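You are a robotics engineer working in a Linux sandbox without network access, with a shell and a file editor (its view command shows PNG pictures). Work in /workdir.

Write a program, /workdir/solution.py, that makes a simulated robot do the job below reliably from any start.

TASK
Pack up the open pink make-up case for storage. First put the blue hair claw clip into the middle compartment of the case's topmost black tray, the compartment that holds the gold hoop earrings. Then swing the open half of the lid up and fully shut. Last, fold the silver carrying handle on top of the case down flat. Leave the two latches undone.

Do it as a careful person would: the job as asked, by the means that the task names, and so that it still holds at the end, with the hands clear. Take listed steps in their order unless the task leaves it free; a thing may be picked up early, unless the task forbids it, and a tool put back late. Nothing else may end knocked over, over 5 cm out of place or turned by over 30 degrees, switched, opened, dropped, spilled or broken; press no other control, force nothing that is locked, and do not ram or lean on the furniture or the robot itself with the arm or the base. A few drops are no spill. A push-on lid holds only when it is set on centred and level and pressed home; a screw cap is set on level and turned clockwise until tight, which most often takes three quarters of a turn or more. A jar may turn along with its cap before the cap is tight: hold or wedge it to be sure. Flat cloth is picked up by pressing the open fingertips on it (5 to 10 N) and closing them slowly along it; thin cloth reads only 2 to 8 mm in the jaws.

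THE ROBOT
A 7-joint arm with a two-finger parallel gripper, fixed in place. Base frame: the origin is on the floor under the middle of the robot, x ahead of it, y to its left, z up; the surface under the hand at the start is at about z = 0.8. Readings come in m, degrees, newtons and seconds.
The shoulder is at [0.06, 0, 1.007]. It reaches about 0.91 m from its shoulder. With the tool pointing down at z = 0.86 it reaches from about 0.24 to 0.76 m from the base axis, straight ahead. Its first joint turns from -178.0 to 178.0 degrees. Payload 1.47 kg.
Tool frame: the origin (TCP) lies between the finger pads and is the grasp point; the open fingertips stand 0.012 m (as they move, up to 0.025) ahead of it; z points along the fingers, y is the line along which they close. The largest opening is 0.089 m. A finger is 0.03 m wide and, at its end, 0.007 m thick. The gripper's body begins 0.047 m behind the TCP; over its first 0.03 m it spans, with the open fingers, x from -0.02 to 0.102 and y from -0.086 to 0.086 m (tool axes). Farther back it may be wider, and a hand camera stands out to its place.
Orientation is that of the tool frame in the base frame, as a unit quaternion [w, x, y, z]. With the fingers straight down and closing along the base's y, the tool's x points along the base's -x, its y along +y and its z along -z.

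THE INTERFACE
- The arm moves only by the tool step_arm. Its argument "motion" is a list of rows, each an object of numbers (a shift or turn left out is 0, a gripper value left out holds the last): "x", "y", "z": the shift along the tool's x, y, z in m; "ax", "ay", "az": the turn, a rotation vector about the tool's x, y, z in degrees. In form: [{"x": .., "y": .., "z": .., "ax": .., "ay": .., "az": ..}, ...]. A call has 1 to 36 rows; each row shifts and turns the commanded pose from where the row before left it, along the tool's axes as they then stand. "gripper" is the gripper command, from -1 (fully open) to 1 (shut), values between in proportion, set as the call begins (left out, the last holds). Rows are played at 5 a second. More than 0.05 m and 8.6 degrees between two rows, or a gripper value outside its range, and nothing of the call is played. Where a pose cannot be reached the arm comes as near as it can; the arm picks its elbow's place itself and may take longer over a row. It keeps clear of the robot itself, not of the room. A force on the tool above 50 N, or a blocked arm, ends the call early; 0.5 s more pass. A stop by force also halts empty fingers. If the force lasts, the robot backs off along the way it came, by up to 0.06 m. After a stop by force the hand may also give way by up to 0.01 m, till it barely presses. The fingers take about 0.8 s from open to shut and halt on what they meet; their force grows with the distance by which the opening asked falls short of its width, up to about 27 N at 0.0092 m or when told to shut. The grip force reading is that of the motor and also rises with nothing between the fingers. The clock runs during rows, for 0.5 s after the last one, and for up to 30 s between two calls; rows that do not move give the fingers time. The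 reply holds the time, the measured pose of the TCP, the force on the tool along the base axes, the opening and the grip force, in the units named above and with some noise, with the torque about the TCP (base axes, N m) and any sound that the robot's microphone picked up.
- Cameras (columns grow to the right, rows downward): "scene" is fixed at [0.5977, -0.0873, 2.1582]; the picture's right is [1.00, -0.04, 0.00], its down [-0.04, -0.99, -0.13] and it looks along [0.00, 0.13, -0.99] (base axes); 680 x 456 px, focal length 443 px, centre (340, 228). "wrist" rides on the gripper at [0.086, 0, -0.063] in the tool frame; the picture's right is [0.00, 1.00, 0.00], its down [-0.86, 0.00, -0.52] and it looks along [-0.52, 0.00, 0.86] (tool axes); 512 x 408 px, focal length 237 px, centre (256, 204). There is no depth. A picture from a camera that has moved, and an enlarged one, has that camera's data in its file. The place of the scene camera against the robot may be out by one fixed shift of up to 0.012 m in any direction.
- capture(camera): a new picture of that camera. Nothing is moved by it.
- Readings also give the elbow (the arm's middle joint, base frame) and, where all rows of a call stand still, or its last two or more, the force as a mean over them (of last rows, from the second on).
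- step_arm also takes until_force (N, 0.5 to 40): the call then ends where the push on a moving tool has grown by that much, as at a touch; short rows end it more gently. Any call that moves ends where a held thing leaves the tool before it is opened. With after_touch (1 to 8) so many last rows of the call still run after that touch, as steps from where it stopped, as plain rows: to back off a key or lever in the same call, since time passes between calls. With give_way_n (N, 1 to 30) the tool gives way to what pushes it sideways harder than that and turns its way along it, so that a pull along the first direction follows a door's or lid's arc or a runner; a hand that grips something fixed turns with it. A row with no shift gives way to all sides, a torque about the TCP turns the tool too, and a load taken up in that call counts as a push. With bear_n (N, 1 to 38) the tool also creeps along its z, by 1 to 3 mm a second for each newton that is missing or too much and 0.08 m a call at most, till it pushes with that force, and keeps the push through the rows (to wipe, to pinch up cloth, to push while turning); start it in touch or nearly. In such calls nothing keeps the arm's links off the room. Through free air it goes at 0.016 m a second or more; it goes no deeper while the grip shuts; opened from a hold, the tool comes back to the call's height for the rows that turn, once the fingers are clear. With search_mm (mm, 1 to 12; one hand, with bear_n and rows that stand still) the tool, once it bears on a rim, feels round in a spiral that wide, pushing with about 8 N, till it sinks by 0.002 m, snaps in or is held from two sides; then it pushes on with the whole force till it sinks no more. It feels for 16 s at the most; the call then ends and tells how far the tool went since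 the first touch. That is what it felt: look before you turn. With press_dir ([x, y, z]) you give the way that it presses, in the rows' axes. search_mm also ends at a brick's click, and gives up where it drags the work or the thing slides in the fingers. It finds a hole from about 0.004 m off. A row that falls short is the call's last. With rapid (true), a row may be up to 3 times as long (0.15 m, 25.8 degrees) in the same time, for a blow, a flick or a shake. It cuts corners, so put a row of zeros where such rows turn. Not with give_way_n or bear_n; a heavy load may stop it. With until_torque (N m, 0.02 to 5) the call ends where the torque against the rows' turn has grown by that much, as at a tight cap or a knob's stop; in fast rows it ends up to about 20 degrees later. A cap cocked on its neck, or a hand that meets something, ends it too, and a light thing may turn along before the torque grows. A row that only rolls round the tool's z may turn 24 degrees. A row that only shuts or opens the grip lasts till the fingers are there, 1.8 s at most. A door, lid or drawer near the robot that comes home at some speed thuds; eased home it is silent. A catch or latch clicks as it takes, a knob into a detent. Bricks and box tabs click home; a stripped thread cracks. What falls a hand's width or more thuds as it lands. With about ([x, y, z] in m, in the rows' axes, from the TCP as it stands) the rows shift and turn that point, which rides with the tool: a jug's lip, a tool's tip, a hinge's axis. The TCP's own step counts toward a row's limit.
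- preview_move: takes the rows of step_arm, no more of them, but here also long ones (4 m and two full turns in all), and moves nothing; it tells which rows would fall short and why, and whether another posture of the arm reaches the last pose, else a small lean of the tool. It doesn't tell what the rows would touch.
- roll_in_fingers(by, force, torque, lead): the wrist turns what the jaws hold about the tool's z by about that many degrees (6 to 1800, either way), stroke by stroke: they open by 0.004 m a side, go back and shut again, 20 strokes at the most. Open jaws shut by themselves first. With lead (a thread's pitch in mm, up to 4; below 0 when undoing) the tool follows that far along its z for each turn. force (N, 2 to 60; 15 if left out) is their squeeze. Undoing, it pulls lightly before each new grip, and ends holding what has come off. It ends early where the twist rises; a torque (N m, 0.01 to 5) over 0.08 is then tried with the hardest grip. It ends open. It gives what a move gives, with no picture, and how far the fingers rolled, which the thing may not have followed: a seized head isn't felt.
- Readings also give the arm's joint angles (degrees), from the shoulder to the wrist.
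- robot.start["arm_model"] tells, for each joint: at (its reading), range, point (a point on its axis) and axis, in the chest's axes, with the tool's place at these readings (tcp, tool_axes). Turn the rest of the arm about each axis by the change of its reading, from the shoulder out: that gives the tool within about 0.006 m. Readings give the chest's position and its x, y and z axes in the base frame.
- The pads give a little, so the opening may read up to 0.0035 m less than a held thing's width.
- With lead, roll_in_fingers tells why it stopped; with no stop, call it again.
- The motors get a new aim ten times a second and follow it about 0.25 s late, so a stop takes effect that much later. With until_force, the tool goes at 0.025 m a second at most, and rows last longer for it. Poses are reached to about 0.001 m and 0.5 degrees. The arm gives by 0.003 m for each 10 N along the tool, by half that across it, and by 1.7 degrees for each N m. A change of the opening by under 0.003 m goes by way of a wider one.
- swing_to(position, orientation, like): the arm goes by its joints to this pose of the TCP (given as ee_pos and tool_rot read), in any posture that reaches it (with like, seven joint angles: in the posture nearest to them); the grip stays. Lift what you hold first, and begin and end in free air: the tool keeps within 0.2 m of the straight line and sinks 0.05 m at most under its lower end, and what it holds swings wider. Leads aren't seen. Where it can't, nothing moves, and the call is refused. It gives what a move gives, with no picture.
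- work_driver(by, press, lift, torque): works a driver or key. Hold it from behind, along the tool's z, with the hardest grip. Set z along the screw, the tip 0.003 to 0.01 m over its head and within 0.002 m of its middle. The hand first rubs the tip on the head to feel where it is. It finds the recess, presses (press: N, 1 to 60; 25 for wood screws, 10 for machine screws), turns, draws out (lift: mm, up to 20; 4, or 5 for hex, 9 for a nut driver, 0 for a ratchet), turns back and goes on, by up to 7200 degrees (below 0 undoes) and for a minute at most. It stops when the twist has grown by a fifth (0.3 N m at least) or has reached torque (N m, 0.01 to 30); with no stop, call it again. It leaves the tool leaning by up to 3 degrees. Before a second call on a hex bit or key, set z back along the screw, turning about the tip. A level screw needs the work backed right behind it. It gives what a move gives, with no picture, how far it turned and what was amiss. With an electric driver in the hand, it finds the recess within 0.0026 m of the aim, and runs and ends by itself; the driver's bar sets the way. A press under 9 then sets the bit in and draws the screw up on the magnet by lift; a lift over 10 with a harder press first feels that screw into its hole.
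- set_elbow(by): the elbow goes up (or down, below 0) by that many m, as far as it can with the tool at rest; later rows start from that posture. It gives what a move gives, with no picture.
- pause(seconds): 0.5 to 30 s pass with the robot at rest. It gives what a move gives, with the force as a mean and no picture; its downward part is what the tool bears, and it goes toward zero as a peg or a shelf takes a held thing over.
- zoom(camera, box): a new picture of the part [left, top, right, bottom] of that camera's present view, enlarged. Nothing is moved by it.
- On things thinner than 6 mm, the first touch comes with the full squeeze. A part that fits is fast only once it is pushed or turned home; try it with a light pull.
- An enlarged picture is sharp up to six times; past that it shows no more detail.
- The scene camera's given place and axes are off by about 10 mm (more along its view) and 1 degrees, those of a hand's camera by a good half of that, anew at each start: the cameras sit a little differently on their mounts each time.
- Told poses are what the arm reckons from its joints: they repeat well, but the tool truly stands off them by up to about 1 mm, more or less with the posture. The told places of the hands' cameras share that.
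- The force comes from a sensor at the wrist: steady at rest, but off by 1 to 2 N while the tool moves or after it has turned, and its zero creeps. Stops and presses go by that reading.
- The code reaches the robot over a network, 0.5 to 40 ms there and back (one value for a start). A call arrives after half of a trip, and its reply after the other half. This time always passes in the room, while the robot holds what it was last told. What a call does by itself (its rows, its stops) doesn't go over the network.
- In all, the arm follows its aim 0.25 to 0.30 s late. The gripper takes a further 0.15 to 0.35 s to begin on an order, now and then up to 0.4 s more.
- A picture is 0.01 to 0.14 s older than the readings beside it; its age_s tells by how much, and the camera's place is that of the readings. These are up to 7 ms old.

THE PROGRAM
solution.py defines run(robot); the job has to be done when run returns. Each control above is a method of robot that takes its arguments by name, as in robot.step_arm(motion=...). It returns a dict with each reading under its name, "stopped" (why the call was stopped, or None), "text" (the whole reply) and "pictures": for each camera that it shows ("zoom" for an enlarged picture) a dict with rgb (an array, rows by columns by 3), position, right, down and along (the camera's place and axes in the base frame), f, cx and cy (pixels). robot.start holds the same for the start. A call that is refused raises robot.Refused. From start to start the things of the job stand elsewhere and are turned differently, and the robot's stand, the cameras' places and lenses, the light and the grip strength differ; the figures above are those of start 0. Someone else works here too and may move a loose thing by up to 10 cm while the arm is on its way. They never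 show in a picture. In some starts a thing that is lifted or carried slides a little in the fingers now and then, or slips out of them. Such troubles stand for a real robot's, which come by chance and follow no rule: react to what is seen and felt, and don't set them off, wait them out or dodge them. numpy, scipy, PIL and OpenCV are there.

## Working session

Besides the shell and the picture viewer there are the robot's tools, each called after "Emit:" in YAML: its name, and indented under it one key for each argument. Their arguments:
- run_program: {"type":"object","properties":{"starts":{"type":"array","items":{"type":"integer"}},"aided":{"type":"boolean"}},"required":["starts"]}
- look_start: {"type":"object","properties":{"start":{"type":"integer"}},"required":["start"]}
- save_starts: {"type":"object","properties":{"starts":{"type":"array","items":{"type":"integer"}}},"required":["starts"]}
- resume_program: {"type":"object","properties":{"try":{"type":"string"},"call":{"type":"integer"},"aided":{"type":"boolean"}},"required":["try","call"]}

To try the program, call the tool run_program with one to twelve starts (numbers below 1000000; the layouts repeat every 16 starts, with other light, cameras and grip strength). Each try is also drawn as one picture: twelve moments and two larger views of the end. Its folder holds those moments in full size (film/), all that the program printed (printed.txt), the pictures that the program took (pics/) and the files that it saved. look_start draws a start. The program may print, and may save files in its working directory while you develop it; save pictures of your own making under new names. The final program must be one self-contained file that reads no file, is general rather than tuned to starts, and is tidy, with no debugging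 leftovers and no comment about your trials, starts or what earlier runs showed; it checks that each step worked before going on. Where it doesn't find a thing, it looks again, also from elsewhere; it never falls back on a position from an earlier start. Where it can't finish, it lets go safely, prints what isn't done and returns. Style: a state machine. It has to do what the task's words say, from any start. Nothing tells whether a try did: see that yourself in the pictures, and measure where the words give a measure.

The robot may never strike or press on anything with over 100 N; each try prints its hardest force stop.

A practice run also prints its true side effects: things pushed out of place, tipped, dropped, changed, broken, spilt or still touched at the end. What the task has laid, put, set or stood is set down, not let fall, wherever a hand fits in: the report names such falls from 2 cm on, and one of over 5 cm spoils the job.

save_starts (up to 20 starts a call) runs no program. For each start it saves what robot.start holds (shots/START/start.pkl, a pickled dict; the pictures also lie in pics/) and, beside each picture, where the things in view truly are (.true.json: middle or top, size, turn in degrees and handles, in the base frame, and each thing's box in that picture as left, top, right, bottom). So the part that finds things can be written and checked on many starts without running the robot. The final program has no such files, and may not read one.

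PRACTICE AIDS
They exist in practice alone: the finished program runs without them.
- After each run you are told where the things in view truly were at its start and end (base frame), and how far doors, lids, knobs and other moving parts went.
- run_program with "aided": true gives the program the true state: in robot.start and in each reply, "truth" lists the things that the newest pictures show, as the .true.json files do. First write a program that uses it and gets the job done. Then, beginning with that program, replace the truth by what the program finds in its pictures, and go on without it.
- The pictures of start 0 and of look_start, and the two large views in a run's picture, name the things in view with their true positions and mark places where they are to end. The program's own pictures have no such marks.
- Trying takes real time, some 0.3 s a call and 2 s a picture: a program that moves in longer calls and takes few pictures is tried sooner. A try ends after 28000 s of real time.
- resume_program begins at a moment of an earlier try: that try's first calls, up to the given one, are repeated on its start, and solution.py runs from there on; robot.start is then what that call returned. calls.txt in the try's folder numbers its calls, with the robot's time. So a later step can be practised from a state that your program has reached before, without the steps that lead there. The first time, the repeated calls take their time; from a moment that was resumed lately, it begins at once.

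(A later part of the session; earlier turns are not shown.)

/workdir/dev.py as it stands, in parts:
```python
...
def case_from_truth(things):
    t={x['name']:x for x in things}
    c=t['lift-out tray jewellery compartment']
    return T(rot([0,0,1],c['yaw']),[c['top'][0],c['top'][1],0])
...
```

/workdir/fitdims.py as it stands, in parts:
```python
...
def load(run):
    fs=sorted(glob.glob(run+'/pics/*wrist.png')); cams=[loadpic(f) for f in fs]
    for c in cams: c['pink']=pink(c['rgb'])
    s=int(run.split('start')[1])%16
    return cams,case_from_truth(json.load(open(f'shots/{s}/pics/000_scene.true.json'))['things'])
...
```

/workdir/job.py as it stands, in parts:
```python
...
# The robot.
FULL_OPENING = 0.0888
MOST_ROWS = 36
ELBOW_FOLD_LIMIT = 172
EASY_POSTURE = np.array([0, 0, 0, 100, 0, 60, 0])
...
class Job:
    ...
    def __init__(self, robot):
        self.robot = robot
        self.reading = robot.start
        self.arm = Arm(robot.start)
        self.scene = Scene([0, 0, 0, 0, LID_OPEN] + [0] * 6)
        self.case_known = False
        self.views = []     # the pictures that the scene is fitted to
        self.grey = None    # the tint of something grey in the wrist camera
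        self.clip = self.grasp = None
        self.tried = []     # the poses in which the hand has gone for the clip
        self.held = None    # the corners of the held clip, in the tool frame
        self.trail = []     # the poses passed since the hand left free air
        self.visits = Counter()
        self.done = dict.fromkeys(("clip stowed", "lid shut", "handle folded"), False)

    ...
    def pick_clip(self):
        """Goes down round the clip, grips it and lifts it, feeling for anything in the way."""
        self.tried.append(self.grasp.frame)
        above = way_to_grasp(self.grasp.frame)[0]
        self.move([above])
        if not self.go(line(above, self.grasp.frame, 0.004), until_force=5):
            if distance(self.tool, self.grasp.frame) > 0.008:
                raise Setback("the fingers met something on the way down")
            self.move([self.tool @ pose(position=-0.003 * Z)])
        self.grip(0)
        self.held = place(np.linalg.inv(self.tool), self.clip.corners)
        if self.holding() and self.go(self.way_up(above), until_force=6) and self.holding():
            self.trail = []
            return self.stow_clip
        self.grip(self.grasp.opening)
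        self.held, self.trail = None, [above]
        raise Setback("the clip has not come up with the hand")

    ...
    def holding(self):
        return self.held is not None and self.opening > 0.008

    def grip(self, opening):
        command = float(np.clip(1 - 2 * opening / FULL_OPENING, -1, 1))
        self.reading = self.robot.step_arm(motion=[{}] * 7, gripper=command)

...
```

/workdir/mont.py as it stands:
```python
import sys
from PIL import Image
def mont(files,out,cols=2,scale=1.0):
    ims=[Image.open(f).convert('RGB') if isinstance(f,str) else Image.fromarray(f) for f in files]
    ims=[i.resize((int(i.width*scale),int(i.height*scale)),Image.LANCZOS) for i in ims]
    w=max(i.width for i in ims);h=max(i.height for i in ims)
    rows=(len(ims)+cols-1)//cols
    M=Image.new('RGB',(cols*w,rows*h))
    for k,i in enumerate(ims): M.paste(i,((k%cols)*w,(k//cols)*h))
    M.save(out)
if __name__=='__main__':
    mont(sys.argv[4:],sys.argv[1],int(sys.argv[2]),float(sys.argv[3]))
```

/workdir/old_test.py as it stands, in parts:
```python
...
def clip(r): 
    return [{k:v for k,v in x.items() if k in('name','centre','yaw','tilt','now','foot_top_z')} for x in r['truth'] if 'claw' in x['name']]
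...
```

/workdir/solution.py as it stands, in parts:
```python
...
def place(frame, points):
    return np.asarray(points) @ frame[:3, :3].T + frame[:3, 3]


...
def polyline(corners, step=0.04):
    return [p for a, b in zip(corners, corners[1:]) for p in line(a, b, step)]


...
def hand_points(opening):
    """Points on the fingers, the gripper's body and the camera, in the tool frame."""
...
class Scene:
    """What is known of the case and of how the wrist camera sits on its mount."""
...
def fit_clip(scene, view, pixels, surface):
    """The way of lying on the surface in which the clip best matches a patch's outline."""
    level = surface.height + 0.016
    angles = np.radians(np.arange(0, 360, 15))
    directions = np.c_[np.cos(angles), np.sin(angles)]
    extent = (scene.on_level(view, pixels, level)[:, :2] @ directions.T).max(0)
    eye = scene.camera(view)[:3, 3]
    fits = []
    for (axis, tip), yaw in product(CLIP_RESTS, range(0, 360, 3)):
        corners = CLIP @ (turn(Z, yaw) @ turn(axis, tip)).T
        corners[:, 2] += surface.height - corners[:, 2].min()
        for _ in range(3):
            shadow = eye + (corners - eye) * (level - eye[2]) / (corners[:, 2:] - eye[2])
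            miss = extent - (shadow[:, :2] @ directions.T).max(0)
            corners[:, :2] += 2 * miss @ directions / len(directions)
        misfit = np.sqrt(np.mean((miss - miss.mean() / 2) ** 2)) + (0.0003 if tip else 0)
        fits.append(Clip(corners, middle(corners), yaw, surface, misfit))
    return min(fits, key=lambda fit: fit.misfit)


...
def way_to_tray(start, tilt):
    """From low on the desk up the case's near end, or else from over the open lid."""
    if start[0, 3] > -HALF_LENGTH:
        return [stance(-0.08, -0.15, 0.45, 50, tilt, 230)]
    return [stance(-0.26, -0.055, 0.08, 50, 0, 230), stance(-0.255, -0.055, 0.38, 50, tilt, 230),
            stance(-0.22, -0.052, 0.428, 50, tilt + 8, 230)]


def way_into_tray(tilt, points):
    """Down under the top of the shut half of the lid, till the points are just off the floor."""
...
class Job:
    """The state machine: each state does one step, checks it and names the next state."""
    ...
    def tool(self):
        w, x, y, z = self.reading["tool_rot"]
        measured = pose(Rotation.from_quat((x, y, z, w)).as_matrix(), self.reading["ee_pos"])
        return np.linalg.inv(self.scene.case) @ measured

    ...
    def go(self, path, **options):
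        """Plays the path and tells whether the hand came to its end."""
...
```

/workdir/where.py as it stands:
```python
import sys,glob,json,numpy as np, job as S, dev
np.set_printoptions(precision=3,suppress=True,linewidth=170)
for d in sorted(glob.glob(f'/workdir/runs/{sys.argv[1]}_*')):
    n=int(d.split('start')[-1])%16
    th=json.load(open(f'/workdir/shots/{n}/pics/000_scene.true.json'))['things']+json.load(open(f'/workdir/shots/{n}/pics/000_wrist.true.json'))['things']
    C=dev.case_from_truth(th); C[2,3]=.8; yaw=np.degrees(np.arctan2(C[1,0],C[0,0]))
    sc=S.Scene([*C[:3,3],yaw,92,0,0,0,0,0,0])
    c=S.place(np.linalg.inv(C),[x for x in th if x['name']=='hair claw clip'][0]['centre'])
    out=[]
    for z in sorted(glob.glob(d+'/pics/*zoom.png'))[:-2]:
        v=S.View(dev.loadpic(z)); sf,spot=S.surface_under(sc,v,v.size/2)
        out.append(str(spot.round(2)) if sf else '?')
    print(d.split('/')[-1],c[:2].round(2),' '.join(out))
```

```bash
cd /workdir && python3 where.py 017 | cut -c1-200; sed -n 26,42p runs/017_start66/calls.txt; sed -n 26,42p runs/017_start48/calls.txt; ls runs/017_start66/pics | sed -n 20,44p | tr '\n' ' '; python3 mont.py /tmp/m2.png 3 0.8 $(ls runs/017_start66/pics/*.png | grep -v scene | sed -n 9,14p)
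```

```text
017_start48 [-0.26  0.04] [-0.26  0.05  0.02] [-0.26  0.05  0.02] [-0.23 -0.06  0.02] [-0.25 -0.05  0.02] [ 0.02 -0.01  0.34]
017_start50 [-0.43  0.16] [-0.43  0.15  0.02] [-0.43  0.16  0.02] [ 0.01 -0.    0.34]
017_start53 [-0.37 -0.15] [-0.37 -0.14  0.02] [-0.37 -0.15  0.02] [ 0.   -0.01  0.34]
017_start56 [-0.44 -0.03] [-0.43 -0.02  0.02] [-0.43 -0.02  0.02] [0.02 0.01 0.34]
017_start57 [-0.26 -0.07] [-0.25 -0.07  0.02] [-0.26 -0.08  0.02] [0.02 0.   0.34]
017_start58 [-0.33  0.17] [-0.32  0.19  0.02] [-0.32  0.18  0.02] [ 0.14 -0.35  0.17] [0.02 0.   0.34]
017_start60 [-0.44 -0.02] [-0.44 -0.01  0.02] [-0.44 -0.02  0.02] [0.02 0.   0.34]
017_start66 [-0.43  0.16] 
017_start72 [-0.44 -0.03] [-0.43 -0.04  0.02] [-0.43 -0.03  0.02] [-0.37 -0.04  0.02] [-0.38 -0.04  0.02] [ 0.02 -0.01  0.34]
017_start76 [-0.44 -0.02] [-0.45 -0.02  0.02] [-0.43 -0.02  0.02] [ 0.02 -0.    0.34]
26 34.4 s step_arm
27 38.5 s step_arm
28 41.1 s step_arm
29 46.6 s step_arm
30 46.8 s preview_move
31 49.2 s step_arm
32 49.2 s capture
33 52.7 s step_arm
34 53.8 s step_arm
35 54.8 s set_elbow
36 57.6 s step_arm
37 57.7 s preview_move
38 63.4 s step_arm
39 63.5 s capture
40 63.5 s preview_move
41 65.1 s step_arm
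42 65.1 s capture
26 34.4 s step_arm
27 38.6 s step_arm
28 41.1 s step_arm
29 44.4 s step_arm
30 45.1 s preview_move
31 52.8 s step_arm
32 55.5 s step_arm
33 55.5 s capture
34 57.8 s step_arm
35 59.2 s step_arm
36 60.1 s set_elbow
37 62.7 s step_arm
38 62.9 s preview_move
39 69.4 s step_arm
40 69.4 s capture
41 69.4 s zoom
42 70.5 s set_elbow
021_wrist.png 022_zoom.json 022_zoom.png 028_wrist.json 028_wrist.png 029_zoom.json 029_zoom.png 038_wrist.json 038_wrist.png 047_wrist.json 047_wrist.png 050_wrist.json 050_wrist.png 054_wrist.json 054_wrist.png 057_wrist.json 057_wrist.png 061_wrist.json 061_wrist.png 064_wrist.json 064_wrist.png 070_wrist.json 070_wrist.png 073_wrist.json 073_wrist.png 
```

View /tmp/m2.png

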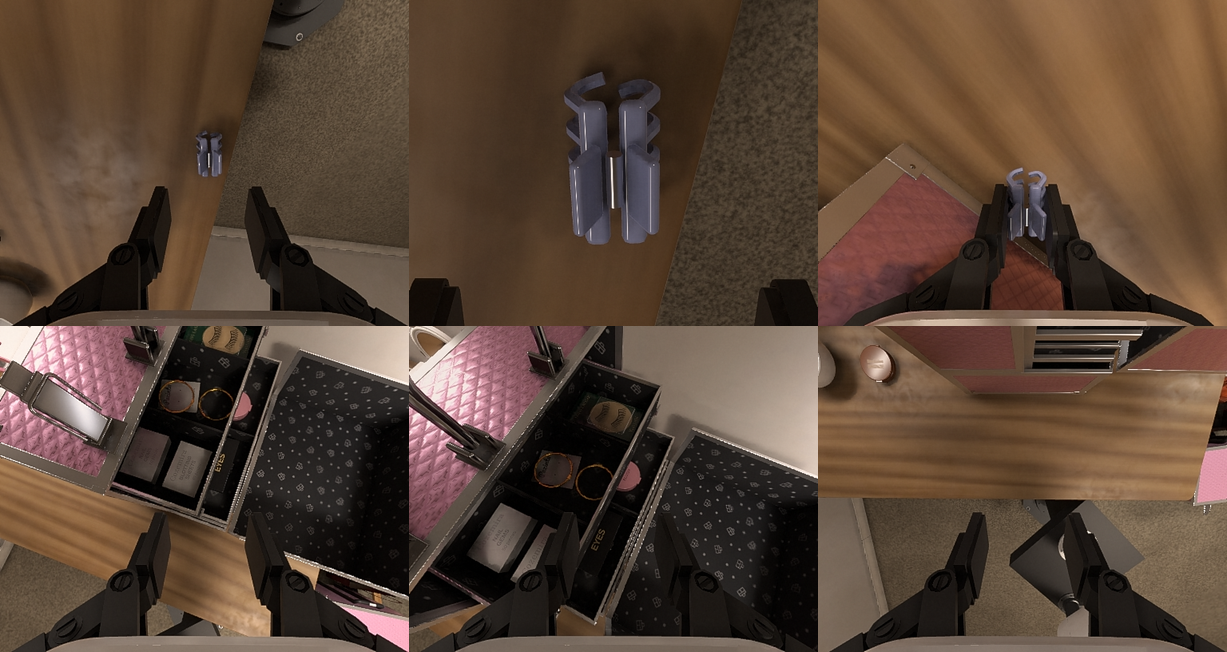

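```bash
cd /workdir && grep -n '"measure\|STATE' runs/017_start66/printed.txt | head -2; cat > replay.py <<'E'
import sys,json; sys.path.insert(0,'/workdir')
import numpy as np, job as S, dev
def run(robot):
    n=2
    th=json.load(open(f'/workdir/shots/{n}/pics/000_scene.true.json'))['things']+json.load(open(f'/workdir/shots/{n}/pics/000_wrist.true.json'))['things']
    C=dev.case_from_truth(th); C[2,3]=.8; yaw=np.degrees(np.arctan2(C[1,0],C[0,0]))
    j=S.Job.__new__(S.Job); j.robot=robot; j.reading=robot.start; j.trail=[]; j.held=None
    j.scene=S.Scene([*C[:3,3],yaw,92,0,0,0,0,0,0])
    carry=S.way_to_tray(j.tool,41); way=S.way_into_tray(41,S.hand_points(.024))
    path=S.polyline(carry+way[:1],.045); print(len(path),[p[:3,3].round(3).tolist() for p in path])
    j.go(path+path[-1:]); print(j.reading['stopped'],j.tool[:3,3].round(3),j.reading['time'])
    for k in range(14):
        r=robot.capture(camera='scene')
        print([S.place(np.linalg.inv(C),t['centre']).round(3).tolist() for t in r.get('truth',[]) if t['name']=='hair claw clip'],end='')
E
printf "import sys; sys.path.insert(0,'/workdir')\nfrom replay import run\n" > solution.py
```

```text
(no output)
```

Emit:
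resume_program:
  try: "017_start66"
  call: 31
  aided: true

```text
start 66: the program ran to its end; ended at 53 s after 15 calls; force stops 0; side effects: none; picture: runs/018_start66/film.png
truly, at the start (base frame, m): hair claw clip middle [0.435, 0.097, 0.816], turned -124.0 degrees; lift-out tray jewellery compartment top [0.631, -0.32, 1.121], turned -45.0 degrees; make-up case plain lid middle [0.404, -0.547, 0.992], turned to 92.0 degrees (shut 0.0, open 92.0); make-up case handle middle [0.646, -0.305, 1.324], turned to 0.0 degrees (shut 0.0, open 88.0); make-up case left latch middle [0.557, -0.195, 1.288], turned to 120.0 degrees (shut 0.0, open 120.0); blotting sheet box middle [0.523, -0.26, 1.132], turned -46.0 degrees; eyeshadow palette lid middle [0.54, -0.317, 1.052], turned to -0.0 degrees (shut 0.0, open 120.0); eyeshadow palette middle [0.54, -0.317, 1.043], turned -44.0 degrees; hair claw jaw middle [0.445, 0.09, 0.814], turned to -0.0 degrees (shut 0.0, open 50.0); hoop earring middle [0.65, -0.295, 1.123], turned -135.0 degrees; lift-out tray middle [0.631, -0.32, 1.144], turned -45.0 degrees
truly, at the end (base frame, m): lift-out tray jewellery compartment top [0.631, -0.32, 1.121], turned -45.0 degrees; make-up case plain lid middle [0.404, -0.547, 0.992], turned to 92.0 degrees (shut 0.0, open 92.0); make-up case handle middle [0.646, -0.305, 1.324], turned to 0.0 degrees (shut 0.0, open 88.0); blotting sheet box middle [0.523, -0.26, 1.132], turned -46.0 degrees; lift-out tray middle [0.631, -0.32, 1.144], turned -45.0 degrees; hoop earring middle [0.608, -0.349, 1.123], turned -35.0 degrees; make-up case left latch middle [0.557, -0.195, 1.288], turned to 120.0 degrees (shut 0.0, open 120.0); hoop earring middle [0.65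, -0.295, 1.123], turned -135.0 degrees; earring card middle [0.651, -0.3, 1.121], turned -31.0 degrees; nail gem box middle [0.571, -0.211, 1.132], turned -44.0 degrees; eyeshadow palette lid middle [0.54, -0.317, 1.052], turned to -0.0 degrees (shut 0.0, open 120.0); make-up case handle lid middle [0.7, -0.25, 1.14], turned to -0.0 degrees (shut 0.0, open 92.0); make-up case upper plain-side tray middle [0.587, -0.364, 1.045], slid to 0.0 (shut 0.0, open 0.115); false eyelash pack middle [0.715, -0.404, 1.13], turned -43.0 degrees; blusher compact lid middle [0.633, -0.41, 1.052], turned to -0.0 degrees (shut 0.0, open 120.0); blusher compact middle [0.634, -0.41, 1.043], turned -45.0 degrees
truly, parts that move: make-up case plain lid turns from 0 (shut) to 92 (open) degrees: 92 at the start, 92 to 92 on the way, 92 at the end; make-up case handle turns from 0 (shut) to 88 (open) degrees: 0 at the start, 0 to 0 on the way, 0 at the end; make-up case left latch turns from 0 (shut) to 120 (open) degrees: 120 at the start, 120 to 120 on the way, 120 at the end; eyeshadow palette lid turns from 0 (shut) to 120 (open) degrees: -0 at the start, -0 to -0 on the way, -0 at the end; hair claw jaw turns from 0 (shut) to 50 (open) degrees: -0 at the start, -0 to -0 on the way, -0 at the end; make-up case handle lid turns from 0 (shut) to 92 (open) degrees: -0 at the start, -0 to -0 on the way, -0 at the end; make-up case upper plain-side tray slides from 0 (shut) to 115 (open) mm: 0 at the start, 0 to 0 on the way, 0 at the end; make-up case lower plain-side tray slides from 0 (shut) to 115 (open) mm: 0 at the start, 0 to 0 on the way, 0 at the end
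14 [[-0.259, -0.055, 0.123], [-0.259, -0.055, 0.166], [-0.258, -0.055, 0.209], [-0.257, -0.055, 0.251], [-0.256, -0.055, 0.294], [-0.256, -0.055, 0.337], [-0.255, -0.055, 0.38], [-0.238, -0.054, 0.404], [-0.22, -0.052, 0.428], [-0.178, -0.052, 0.428], [-0.136, -0.052, 0.428], [-0.094, -0.052, 0.428], [-0.052, -0.052, 0.428], [-0.01, -0.052, 0.428]]
stopped in row 15: the held thing left the tool; the commanded pose is now the measured one [-0.055 -0.049  0.426] 52.6
[[-0.138, -0.381, 0.018]][[-0.137, -0.382, 0.018]][[-0.136, -0.383, 0.018]][[-0.136, -0.383, 0.018]][[-0.136, -0.383, 0.018]][[-0.136, -0.383, 0.018]][[-0.136, -0.383, 0.018]][[-0.136, -0.383, 0.018]][[-0.136, -0.383, 0.018]][[-0.136, -0.383, 0.018]][[-0.136, -0.383, 0.018]][[-0.136, -0.383, 0.018]][[-0.136, -0.383, 0.018]][[-0.136, -0.383, 0.018]]
```

```bash
cd /workdir && cp job.py solution.py && ls runs/018_start66/film runs/018_start66/pics | head -40 | tr '\n' ' '
```

```text
runs/018_start66/film: 00_0s.png 01_19s.png 02_32s.png 03_47s.png 04_53s.png 05_53s.png 06_53s.png 07_53s.png 08_53s.png 09_53s.png 10_53s.png 11_53s.png  runs/018_start66/pics: 041_scene.json 041_scene.png 042_scene.json 042_scene.png 043_scene.json 043_scene.png 044_scene.json 044_scene.png 045_scene.json 045_scene.png 046_scene.json 046_scene.png 047_scene.json 047_scene.png 048_scene.json 048_scene.png 049_scene.json 049_scene.png 050_scene.json 050_scene.png 051_scene.json 051_scene.png 052_scene.json 052_scene.png 053_scene.json 
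```

View /workdir/runs/018_start66/film.png

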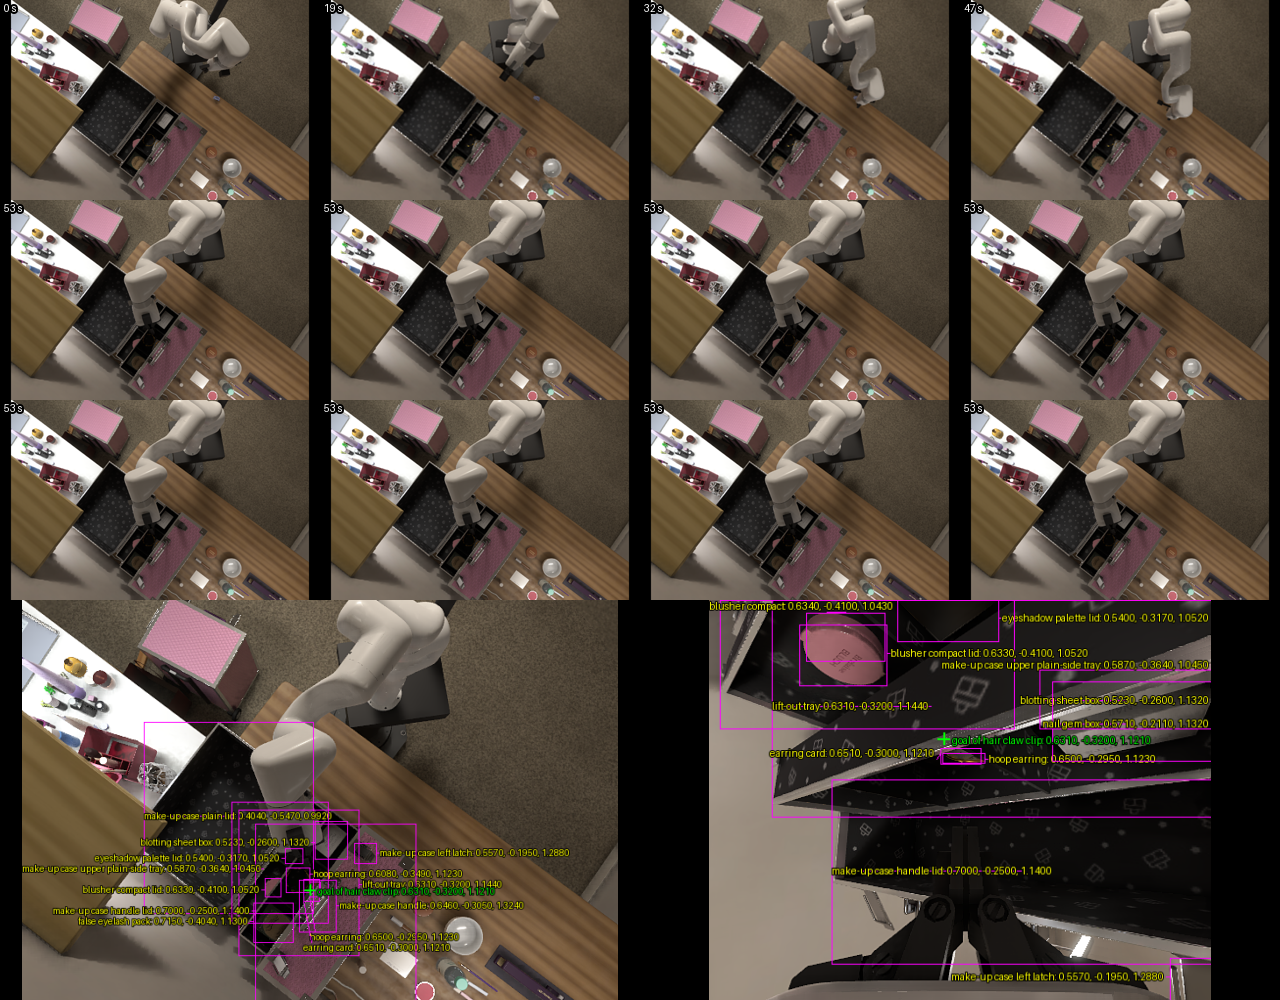

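```bash
cd /workdir && python3 - <<'E'
s=open('replay.py').read()
s=s.replace("; print(len(path),[p[:3,3].round(3).tolist() for p in path])","")
s=s.replace("j.go(path+path[-1:]); print(","print(j.reading['gripper_width'],j.reading['grasp_force']); j.go(path+path[-1:],gripper=1-2*.0228/.0888); print(j.reading['gripper_width'],j.reading['grasp_force'],")
s=s.replace("range(14)","range(3)")
open('replay.py','w').write(s)
E
printf "import sys; sys.path.insert(0,'/workdir')\nfrom replay import run\n" > solution.py
```

```text
(no output)
```

Emit:
resume_program:
  try: "017_start66"
  call: 31
  aided: true

```text
start 66: the program ran to its end; ended at 53 s after 4 calls; force stops 0; side effects: claw blue is still touched; claw blue jaw is still touched; picture: runs/019_start66/film.png
truly, at the start (base frame, m): hair claw clip middle [0.435, 0.097, 0.816], turned -124.0 degrees; lift-out tray jewellery compartment top [0.631, -0.32, 1.121], turned -45.0 degrees; make-up case plain lid middle [0.404, -0.547, 0.992], turned to 92.0 degrees (shut 0.0, open 92.0); make-up case handle middle [0.646, -0.305, 1.324], turned to 0.0 degrees (shut 0.0, open 88.0); make-up case left latch middle [0.557, -0.195, 1.288], turned to 120.0 degrees (shut 0.0, open 120.0); blotting sheet box middle [0.523, -0.26, 1.132], turned -46.0 degrees; eyeshadow palette lid middle [0.54, -0.317, 1.052], turned to -0.0 degrees (shut 0.0, open 120.0); eyeshadow palette middle [0.54, -0.317, 1.043], turned -44.0 degrees; hair claw jaw middle [0.445, 0.09, 0.814], turned to -0.0 degrees (shut 0.0, open 50.0); hoop earring middle [0.65, -0.295, 1.123], turned -135.0 degrees; lift-out tray middle [0.631, -0.32, 1.144], turned -45.0 degrees
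truly, at the end (base frame, m): hair claw clip middle [0.589, -0.344, 1.216], turned -171.0 degrees; lift-out tray jewellery compartment top [0.631, -0.32, 1.121], turned -45.0 degrees; make-up case plain lid middle [0.404, -0.547, 0.992], turned to 92.0 degrees (shut 0.0, open 92.0); make-up case handle middle [0.646, -0.305, 1.324], turned to 0.0 degrees (shut 0.0, open 88.0); hair claw jaw middle [0.592, -0.356, 1.215], turned to -0.0 degrees (shut 0.0, open 50.0); hoop earring middle [0.608, -0.349, 1.123], turned -35.0 degrees; lift-out tray middle [0.631, -0.32, 1.144], turned -45.0 degrees; earring card middle [0.651, -0.3, 1.121], turned -31.0 degrees; hoop earring middle [0.65, -0.295, 1.123], turned -135.0 degrees; blotting sheet box middle [0.523, -0.26, 1.132], turned -46.0 degrees; make-up case left latch middle [0.557, -0.195, 1.288], turned to 120.0 degrees (shut 0.0, open 120.0); nail gem box middle [0.571, -0.211, 1.132], turned -44.0 degrees; false eyelash pack middle [0.715, -0.404, 1.13], turned -43.0 degrees; make-up case handle lid middle [0.7, -0.25, 1.14], turned to -0.0 degrees (shut 0.0, open 92.0); make-up case right latch middle [0.755, -0.393, 1.288], turned to 120.0 degrees (shut 0.0, open 120.0); make-up case upper plain-side tray middle [0.587, -0.364, 1.045], slid to 0.0 (shut 0.0, open 0.115)
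truly, parts that move: make-up case plain lid turns from 0 (shut) to 92 (open) degrees: 92 at the start, 92 to 92 on the way, 92 at the end; make-up case handle turns from 0 (shut) to 88 (open) degrees: 0 at the start, 0 to 0 on the way, 0 at the end; make-up case left latch turns from 0 (shut) to 120 (open) degrees: 120 at the start, 120 to 120 on the way, 120 at the end; eyeshadow palette lid turns from 0 (shut) to 120 (open) degrees: -0 at the start, -0 to -0 on the way, -0 at the end; hair claw jaw turns from 0 (shut) to 50 (open) degrees: -0 at the start, -0 to -0 on the way, -0 at the end; make-up case upper plain-side tray slides from 0 (shut) to 115 (open) mm: 0 at the start, 0 to 0 on the way, 0 at the end; blusher compact lid turns from 0 (shut) to 120 (open) degrees: -0 at the start, -0 to -0 on the way, -0 at the end; make-up case handle lid turns from 0 (shut) to 92 (open) degrees: -0 at the start, -0 to -0 on the way, -0 at the end
0.024 21.2
0.024 2.6 None [-0.011 -0.052  0.429] 52.9
[[-0.013, -0.047, 0.416]][[-0.013, -0.047, 0.416]][[-0.013, -0.047, 0.416]]
```

```bash
cd /workdir && cat > soft.py <<'E'
import sys; sys.path.insert(0,'/workdir')
import numpy as np, job as S
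class J(S.Job):
    MOST_VISITS=4
    asked=0
    def grip(s,o):
        if o==0 and s.grasp is not None:
            s.asked=o=s.grasp.width-0.0065
            super().grip(o); print('grip',s.reading['gripper_width'],s.reading['grasp_force'])
        else: super().grip(o)
    def holding(s): return s.held is not None and s.opening>s.asked+.0015
    def go(s,path,**k):
        h=s.holding(); ok=super().go(path,**k)
        if h and not s.holding():
            at=s.tool[:3,3]; s.robot.pause(seconds=1.5); r=s.robot.capture(camera='scene')
            print('LOST at',at.round(2),'lies',[S.place(np.linalg.inv(s.scene.case),t['centre']).round(2).tolist() for t in r.get('truth',[]) if t['name']=='hair claw clip'])
        return ok
    def check_lid(s): print('STOWED'); return None
    def park(s): pass
def run(robot): J(robot).run()
E
printf "import sys; sys.path.insert(0,'/workdir')\nfrom soft import run\n" > solution.py
```

```text
(no output)
```

Emit:
run_program:
  starts: [66,37,48,44]
  aided: true

```text
start 66: the program ran to its end; ended at 76 s after 44 calls; force stops 0; side effects: none; picture: runs/020_start66/film.png
truly, at the start (base frame, m): hair claw clip middle [0.435, 0.097, 0.816], turned -124.0 degrees; lift-out tray jewellery compartment top [0.631, -0.32, 1.121], turned -45.0 degrees; make-up case plain lid middle [0.404, -0.547, 0.992], turned to 92.0 degrees (shut 0.0, open 92.0); make-up case handle middle [0.646, -0.305, 1.324], turned to 0.0 degrees (shut 0.0, open 88.0); make-up case left latch middle [0.557, -0.195, 1.288], turned to 120.0 degrees (shut 0.0, open 120.0); blotting sheet box middle [0.523, -0.26, 1.132], turned -46.0 degrees; eyeshadow palette lid middle [0.54, -0.317, 1.052], turned to -0.0 degrees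 (shut 0.0, open 120.0); eyeshadow palette middle [0.54, -0.317, 1.043], turned -44.0 degrees; hair claw jaw middle [0.445, 0.09, 0.814], turned to -0.0 degrees (shut 0.0, open 50.0); hoop earring middle [0.65, -0.295, 1.123], turned -135.0 degrees; lift-out tray middle [0.631, -0.32, 1.144], turned -45.0 degrees
truly, at the end (base frame, m): hair claw clip middle [0.64, -0.331, 1.142], turned -171.0 degrees; lift-out tray jewellery compartment top [0.631, -0.32, 1.121], turned -45.0 degrees; make-up case plain lid middle [0.404, -0.547, 0.992], turned to 92.0 degrees (shut 0.0, open 92.0); make-up case handle middle [0.646, -0.305, 1.324], turned to 0.0 degrees (shut 0.0, open 88.0); make-up case left latch middle [0.557, -0.195, 1.288], turned to 120.0 degrees (shut 0.0, open 120.0); blotting sheet box middle [0.523, -0.26, 1.132], turned -46.0 degrees; hoop earring middle [0.609, -0.349, 1.123], turned -35.0 degrees; lift-out tray middle [0.631, -0.32, 1.144], turned -45.0 degrees; hair claw jaw middle [0.641, -0.343, 1.137], turned to -0.0 degrees (shut 0.0, open 50.0); nail gem box middle [0.571, -0.211, 1.132], turned -44.0 degrees; hoop earring middle [0.65, -0.295, 1.123], turned -135.0 degrees; earring card middle [0.651, -0.3, 1.121], turned -31.0 degrees; eyeshadow palette lid middle [0.54, -0.317, 1.052], turned to -0.0 degrees (shut 0.0, open 120.0); make-up case upper plain-side tray middle [0.587, -0.364, 1.045], slid to 0.0 (shut 0.0, open 0.115); make-up case right latch middle [0.755, -0.393, 1.288], turned to 120.0 degrees (shut 0.0, open 120.0); make-up case handle lid middle [0.7, -0.25, 1.14], turned to -0.0 degrees (shut 0.0, open 92.0)
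truly, parts that move: make-up case plain lid turns from 0 (shut) to 92 (open) degrees: 92 at the start, 92 to 92 on the way, 92 at the end; make-up case handle turns from 0 (shut) to 88 (open) degrees: 0 at the start, 0 to 0 on the way, 0 at the end; make-up case left latch turns from 0 (shut) to 120 (open) degrees: 120 at the start, 120 to 120 on the way, 120 at the end; eyeshadow palette lid turns from 0 (shut) to 120 (open) degrees: -0 at the start, -0 to -0 on the way, -0 at the end; hair claw jaw turns from 0 (shut) to 50 (open) degrees: -0 at the start, -0 to -0 on the way, -0 at the end; make-up case handle lid turns from 0 (shut) to 92 (open) degrees: -0 at the start, -0 to -0 on the way, -0 at the end; make-up case upper plain-side tray slides from 0 (shut) to 115 (open) mm: 0 at the start, 0 to 0 on the way, 0 at the end; make-up case upper handle-side tray slides from 0 (shut) to 115 (open) mm: 0 at the start, 0 to 0 on the way, 0 at the end
grip 0.024 10.8
STOWED
Not done: lid shut, handle folded

start 37: the program ran to its end; ended at 110 s after 66 calls; force stops 0; side effects: none; picture: runs/020_start37/film.png
truly, at the start (base frame, m): hair claw clip middle [0.3, 0.024, 0.816], turned 149.0 degrees; lift-out tray jewellery compartment top [0.672, 0.17, 1.121], turned 0.0 degrees; make-up case plain lid middle [0.672, -0.151, 0.992], turned to 92.0 degrees (shut 0.0, open 92.0); make-up case handle middle [0.672, 0.191, 1.324], turned to 0.0 degrees (shut 0.0, open 88.0); blotting sheet box middle [0.553, 0.136, 1.132], turned -1.0 degrees; make-up case left latch middle [0.532, 0.206, 1.288], turned to 120.0 degrees (shut 0.0, open 120.0); nail gem box middle [0.553, 0.204, 1.132], turned 1.0 degrees; eyeshadow palette lid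 middle [0.606, 0.108, 1.052], turned to -0.0 degrees (shut 0.0, open 120.0); eyeshadow palette middle [0.606, 0.108, 1.043], turned 1.0 degrees; hoop earring middle [0.677, 0.133, 1.123], turned 10.0 degrees; lift-out tray middle [0.672, 0.17, 1.144], turned 0.0 degrees; earring card middle [0.672, 0.198, 1.121], turned 14.0 degrees; make-up case upper plain-side tray middle [0.672, 0.107, 1.045], slid to 0.0 (shut 0.0, open 0.115); make-up case handle lid middle [0.672, 0.268, 1.14], turned to -0.0 degrees (shut 0.0, open 92.0); make-up case lower plain-side tray middle [0.672, 0.107, 0.981], slid to 0.0 (shut 0.0, open 0.115); make-up case upper handle-side tray middle [0.672, 0.232, 1.045], slid to 0.0 (shut 0.0, open 0.115)
truly, at the end (base frame, m): hair claw clip middle [0.681, 0.153, 1.142], turned -127.0 degrees; lift-out tray jewellery compartment top [0.672, 0.17, 1.121], turned 0.0 degrees; make-up case plain lid middle [0.672, -0.151, 0.992], turned to 92.0 degrees (shut 0.0, open 92.0); make-up case handle middle [0.672, 0.191, 1.324], turned to 0.0 degrees (shut 0.0, open 88.0); make-up case left latch middle [0.532, 0.206, 1.288], turned to 120.0 degrees (shut 0.0, open 120.0); blotting sheet box middle [0.553, 0.136, 1.132], turned -1.0 degrees; hoop earring middle [0.677, 0.133, 1.123], turned 10.0 degrees; hair claw jaw middle [0.68, 0.157, 1.129], turned to -0.0 degrees (shut 0.0, open 50.0); lift-out tray middle [0.672, 0.17, 1.144], turned 0.0 degrees; nail gem box middle [0.553, 0.204, 1.132], turned 1.0 degrees; hoop earring middle [0.668, 0.201, 1.123], turned -90.0 degrees; earring card middle [0.672, 0.198, 1.121], turned 14.0 degrees; eyeshadow palette lid middle [0.606, 0.108, 1.052], turned to -0.0 degrees (shut 0.0, open 120.0); make-up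 case upper plain-side tray middle [0.672, 0.107, 1.045], slid to 0.0 (shut 0.0, open 0.115); make-up case handle lid middle [0.672, 0.268, 1.14], turned to -0.0 degrees (shut 0.0, open 92.0); make-up case right latch middle [0.812, 0.206, 1.288], turned to 120.0 degrees (shut 0.0, open 120.0)
truly, parts that move: make-up case plain lid turns from 0 (shut) to 92 (open) degrees: 92 at the start, 92 to 92 on the way, 92 at the end; make-up case handle turns from 0 (shut) to 88 (open) degrees: 0 at the start, 0 to 0 on the way, 0 at the end; make-up case left latch turns from 0 (shut) to 120 (open) degrees: 120 at the start, 120 to 120 on the way, 120 at the end; eyeshadow palette lid turns from 0 (shut) to 120 (open) degrees: -0 at the start, -0 to -0 on the way, -0 at the end; make-up case upper plain-side tray slides from 0 (shut) to 115 (open) mm: 0 at the start, 0 to 0 on the way, 0 at the end; make-up case handle lid turns from 0 (shut) to 92 (open) degrees: -0 at the start, -0 to -0 on the way, -0 at the end; make-up case lower plain-side tray slides from 0 (shut) to 115 (open) mm: 0 at the start, 0 to 0 on the way, 0 at the end; make-up case upper handle-side tray slides from 0 (shut) to 115 (open) mm: 0 at the start, 0 to 0 on the way, 0 at the end
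grip 0.024 14.1
LOST at [-0.26 -0.06  0.08] lies [[-0.28, -0.03, 0.02]]
stow_clip: stopped in row 17: the held thing left the tool; the commanded pose is now the measured one
grip 0.0312 16.0
STOWED
Not done: lid shut, handle folded

start 48: the program ran to its end; ended at 113 s after 65 calls; force stops 0; side effects: none; picture: runs/020_start48/film.png
truly, at the start (base frame, m): hair claw clip middle [0.459, 0.215, 0.816], turned -31.0 degrees; lift-out tray jewellery compartment top [0.722, 0.17, 1.121], turned 0.0 degrees; make-up case plain lid middle [0.722, -0.151, 0.992], turned to 92.0 degrees (shut 0.0, open 92.0); make-up case handle middle [0.722, 0.191, 1.324], turned to 0.0 degrees (shut 0.0, open 88.0); blotting sheet box middle [0.603, 0.136, 1.132], turned -1.0 degrees; make-up case left latch middle [0.582, 0.206, 1.288], turned to 120.0 degrees (shut 0.0, open 120.0); nail gem box middle [0.603, 0.204, 1.132], turned 1.0 degrees; eyeshadow palette lid middle [0.656, 0.108, 1.052], turned to -0.0 degrees (shut 0.0, open 120.0); eyeshadow palette middle [0.656, 0.108, 1.043], turned 1.0 degrees; hoop earring middle [0.727, 0.133, 1.123], turned 10.0 degrees; lift-out tray middle [0.722, 0.17, 1.144], turned 0.0 degrees; hoop earring middle [0.718, 0.201, 1.123], turned -90.0 degrees; earring card middle [0.722, 0.198, 1.121], turned 14.0 degrees; make-up case upper plain-side tray middle [0.722, 0.107, 1.045], slid to 0.0 (shut 0.0, open 0.115); make-up case handle lid middle [0.722, 0.268, 1.14], turned to -0.0 degrees (shut 0.0, open 92.0); make-up case upper handle-side tray middle [0.722, 0.232, 1.045], slid to 0.0 (shut 0.0, open 0.115)
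truly, at the end (base frame, m): hair claw clip middle [0.741, 0.165, 1.14], turned 57.0 degrees; lift-out tray jewellery compartment top [0.722, 0.17, 1.121], turned 0.0 degrees; make-up case plain lid middle [0.722, -0.151, 0.992], turned to 92.0 degrees (shut 0.0, open 92.0); make-up case handle middle [0.722, 0.191, 1.324], turned to 0.0 degrees (shut 0.0, open 88.0); make-up case left latch middle [0.582, 0.206, 1.288], turned to 120.0 degrees (shut 0.0, open 120.0); blotting sheet box middle [0.603, 0.136, 1.132], turned -1.0 degrees; hoop earring middle [0.727, 0.133, 1.123], turned 10.0 degrees; lift-out tray middle [0.722, 0.17, 1.144], turned 0.0 degrees; hair claw jaw middle [0.73, 0.172, 1.139], turned to -0.0 degrees (shut 0.0, open 50.0); nail gem box middle [0.603, 0.204, 1.132], turned 1.0 degrees; hoop earring middle [0.718, 0.202, 1.123], turned -89.0 degrees; earring card middle [0.722, 0.198, 1.121], turned 14.0 degrees; eyeshadow palette lid middle [0.656, 0.108, 1.052], turned to -0.0 degrees (shut 0.0, open 120.0); make-up case upper plain-side tray middle [0.722, 0.107, 1.045], slid to 0.0 (shut 0.0, open 0.115); make-up case handle lid middle [0.722, 0.268, 1.14], turned to -0.0 degrees (shut 0.0, open 92.0); make-up case right latch middle [0.862, 0.206, 1.288], turned to 120.0 degrees (shut 0.0, open 120.0)
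truly, parts that move: make-up case plain lid turns from 0 (shut) to 92 (open) degrees: 92 at the start, 92 to 92 on the way, 92 at the end; make-up case handle turns from 0 (shut) to 88 (open) degrees: 0 at the start, 0 to 0 on the way, 0 at the end; make-up case left latch turns from 0 (shut) to 120 (open) degrees: 120 at the start, 120 to 120 on the way, 120 at the end; eyeshadow palette lid turns from 0 (shut) to 120 (open) degrees: -0 at the start, -0 to -0 on the way, -0 at the end; make-up case upper plain-side tray slides from 0 (shut) to 115 (open) mm: 0 at the start, 0 to 0 on the way, 0 at the end; make-up case handle lid turns from 0 (shut) to 92 (open) degrees: -0 at the start, -0 to -0 on the way, -0 at the end; make-up case upper handle-side tray slides from 0 (shut) to 115 (open) mm: 0 at the start, 0 to 0 on the way, 0 at the end; hair claw jaw turns from 0 (shut) to 50 (open) degrees: -0 at the start, -0 to -0 on the way, -0 at the end
grip 0.0239 10.9
LOST at [-0.26  0.05  0.07] lies [[-0.27, 0.04, 0.02]]
pick_clip: the clip has not come up with the hand
grip 0.0239 12.2
STOWED
Not done: lid shut, handle folded

start 44: the program ran to its end; ended at 89 s after 45 calls; force stops 0; side effects: none; picture: runs/020_start44/film.png
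truly, at the start (base frame, m): hair claw clip middle [0.305, -0.029, 0.816], turned -39.0 degrees; lift-out tray jewellery compartment top [0.631, -0.32, 1.121], turned -45.0 degrees; make-up case plain lid middle [0.404, -0.547, 0.992], turned to 92.0 degrees (shut 0.0, open 92.0); make-up case handle middle [0.646, -0.305, 1.324], turned to 0.0 degrees (shut 0.0, open 88.0); make-up case left latch middle [0.557, -0.195, 1.288], turned to 120.0 degrees (shut 0.0, open 120.0); nail gem box middle [0.571, -0.211, 1.132], turned -44.0 degrees; blotting sheet box middle [0.523, -0.26, 1.132], turned -46.0 degrees; eyeshadow palette lid middle [0.54, -0.317, 1.052], turned to -0.0 degrees (shut 0.0, open 120.0); hair claw jaw middle [0.314, -0.019, 0.814], turned to -0.0 degrees (shut 0.0, open 50.0); eyeshadow palette middle [0.54, -0.317, 1.043], turned -44.0 degrees; hoop earring middle [0.65, -0.295, 1.123], turned -135.0 degrees; lift-out tray middle [0.631, -0.32, 1.144], turned -45.0 degrees; mascara middle [0.52, -0.336, 0.984], turned 131.0 degrees; earring card middle [0.651, -0.3, 1.121], turned -31.0 degrees
truly, at the end (base frame, m): hair claw clip middle [0.644, -0.34, 1.14], turned 6.0 degrees; lift-out tray jewellery compartment top [0.631, -0.32, 1.121], turned -45.0 degrees; make-up case plain lid middle [0.404, -0.547, 0.992], turned to 92.0 degrees (shut 0.0, open 92.0); make-up case handle middle [0.646, -0.305, 1.324], turned to 0.0 degrees (shut 0.0, open 88.0); make-up case left latch middle [0.557, -0.195, 1.288], turned to 120.0 degrees (shut 0.0, open 120.0); blotting sheet box middle [0.523, -0.26, 1.132], turned -46.0 degrees; hoop earring middle [0.608, -0.349, 1.123], turned -35.0 degrees; lift-out tray middle [0.631, -0.32, 1.144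], turned -45.0 degrees; hair claw jaw middle [0.643, -0.327, 1.139], turned to -0.0 degrees (shut 0.0, open 50.0); nail gem box middle [0.571, -0.211, 1.132], turned -44.0 degrees; hoop earring middle [0.65, -0.295, 1.123], turned -135.0 degrees; earring card middle [0.651, -0.3, 1.121], turned -31.0 degrees; eyeshadow palette lid middle [0.54, -0.317, 1.052], turned to -0.0 degrees (shut 0.0, open 120.0); eyeshadow palette middle [0.54, -0.317, 1.043], turned -44.0 degrees; make-up case upper plain-side tray middle [0.587, -0.364, 1.045], slid to 0.0 (shut 0.0, open 0.115); make-up case right latch middle [0.755, -0.393, 1.288], turned to 120.0 degrees (shut 0.0, open 120.0)
truly, parts that move: make-up case plain lid turns from 0 (shut) to 92 (open) degrees: 92 at the start, 92 to 92 on the way, 92 at the end; make-up case handle turns from 0 (shut) to 88 (open) degrees: 0 at the start, 0 to 0 on the way, 0 at the end; make-up case left latch turns from 0 (shut) to 120 (open) degrees: 120 at the start, 120 to 120 on the way, 120 at the end; eyeshadow palette lid turns from 0 (shut) to 120 (open) degrees: -0 at the start, -0 to -0 on the way, -0 at the end; hair claw jaw turns from 0 (shut) to 50 (open) degrees: -0 at the start, -0 to -0 on the way, -0 at the end; make-up case handle lid turns from 0 (shut) to 92 (open) degrees: -0 at the start, -0 to -0 on the way, -0 at the end; make-up case upper plain-side tray slides from 0 (shut) to 115 (open) mm: 0 at the start, 0 to 0 on the way, 0 at the end; make-up case upper handle-side tray slides from 0 (shut) to 115 (open) mm: 0 at the start, 0 to 0 on the way, 0 at the end
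grip 0.024 12.5
STOWED
Not done: lid shut, handle folded
```

```bash
cd /workdir && cp job.py solution.py && md5sum solution.py
```

```text
4171bc544a4dae3549b2fc79e8db0f6a  solution.py
```

```bash
cd /workdir && cp job.py job_v017.py && python3 - <<'E'
s=open('job.py').read()
def rep(a,b):
    global s
    assert s.count(a)==1,(s.count(a),a)
    s=s.replace(a,b)
rep('''FULL_OPENING = 0.0888
''','''FULL_OPENING = 0.0888
SQUEEZE = 0.0045  # asking this much less than a thing's width holds it with half the full force
''')
rep('''        self.grip(0)
        self.held = place(np.linalg.inv(self.tool), self.clip.corners)
''','''        self.grip(0)
        if self.opening > 0.008:
            self.grip(self.opening - SQUEEZE)
            self.held = place(np.linalg.inv(self.tool), self.clip.corners)
''')
rep('''        return self.held is not None and self.opening > 0.008
''','''        return self.held is not None and self.opening > self.asked + 0.001
''')
rep('''    def grip(self, opening):
''','''    def grip(self, opening):
        self.asked = opening
''')
rep('''        self.held = None    # the corners of the held clip, in the tool frame
''','''        self.asked = 0.0    # the opening last asked of the fingers
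        self.held = None    # the corners of the held clip, in the tool frame
''')
open('job.py','w').write(s)
E
cat > soft.py <<'E'
import sys; sys.path.insert(0,'/workdir')
import numpy as np, job as S
class J(S.Job):
    MOST_VISITS=6
    def stow_clip(s):
        print('grip',s.reading['gripper_width'],s.reading['grasp_force']); return super().stow_clip()
    def go(s,path,**k):
        h=s.holding(); ok=super().go(path,**k)
        if h and not s.holding():
            at=s.tool[:3,3]; s.robot.pause(seconds=1.5); r=s.robot.capture(camera='scene')
            print('LOST at',at.round(2),'lies',[S.place(np.linalg.inv(s.scene.case),t['centre']).round(2).tolist() for t in r.get('truth',[]) if t['name']=='hair claw clip'],s.opening,round(s.asked,4))
        return ok
    def check_lid(s): print('STOWED'); return None
    def park(s): pass
def run(robot): J(robot).run()
E
printf "import sys; sys.path.insert(0,'/workdir')\nfrom soft import run\n" > solution.py
```

```text
(no output)
```

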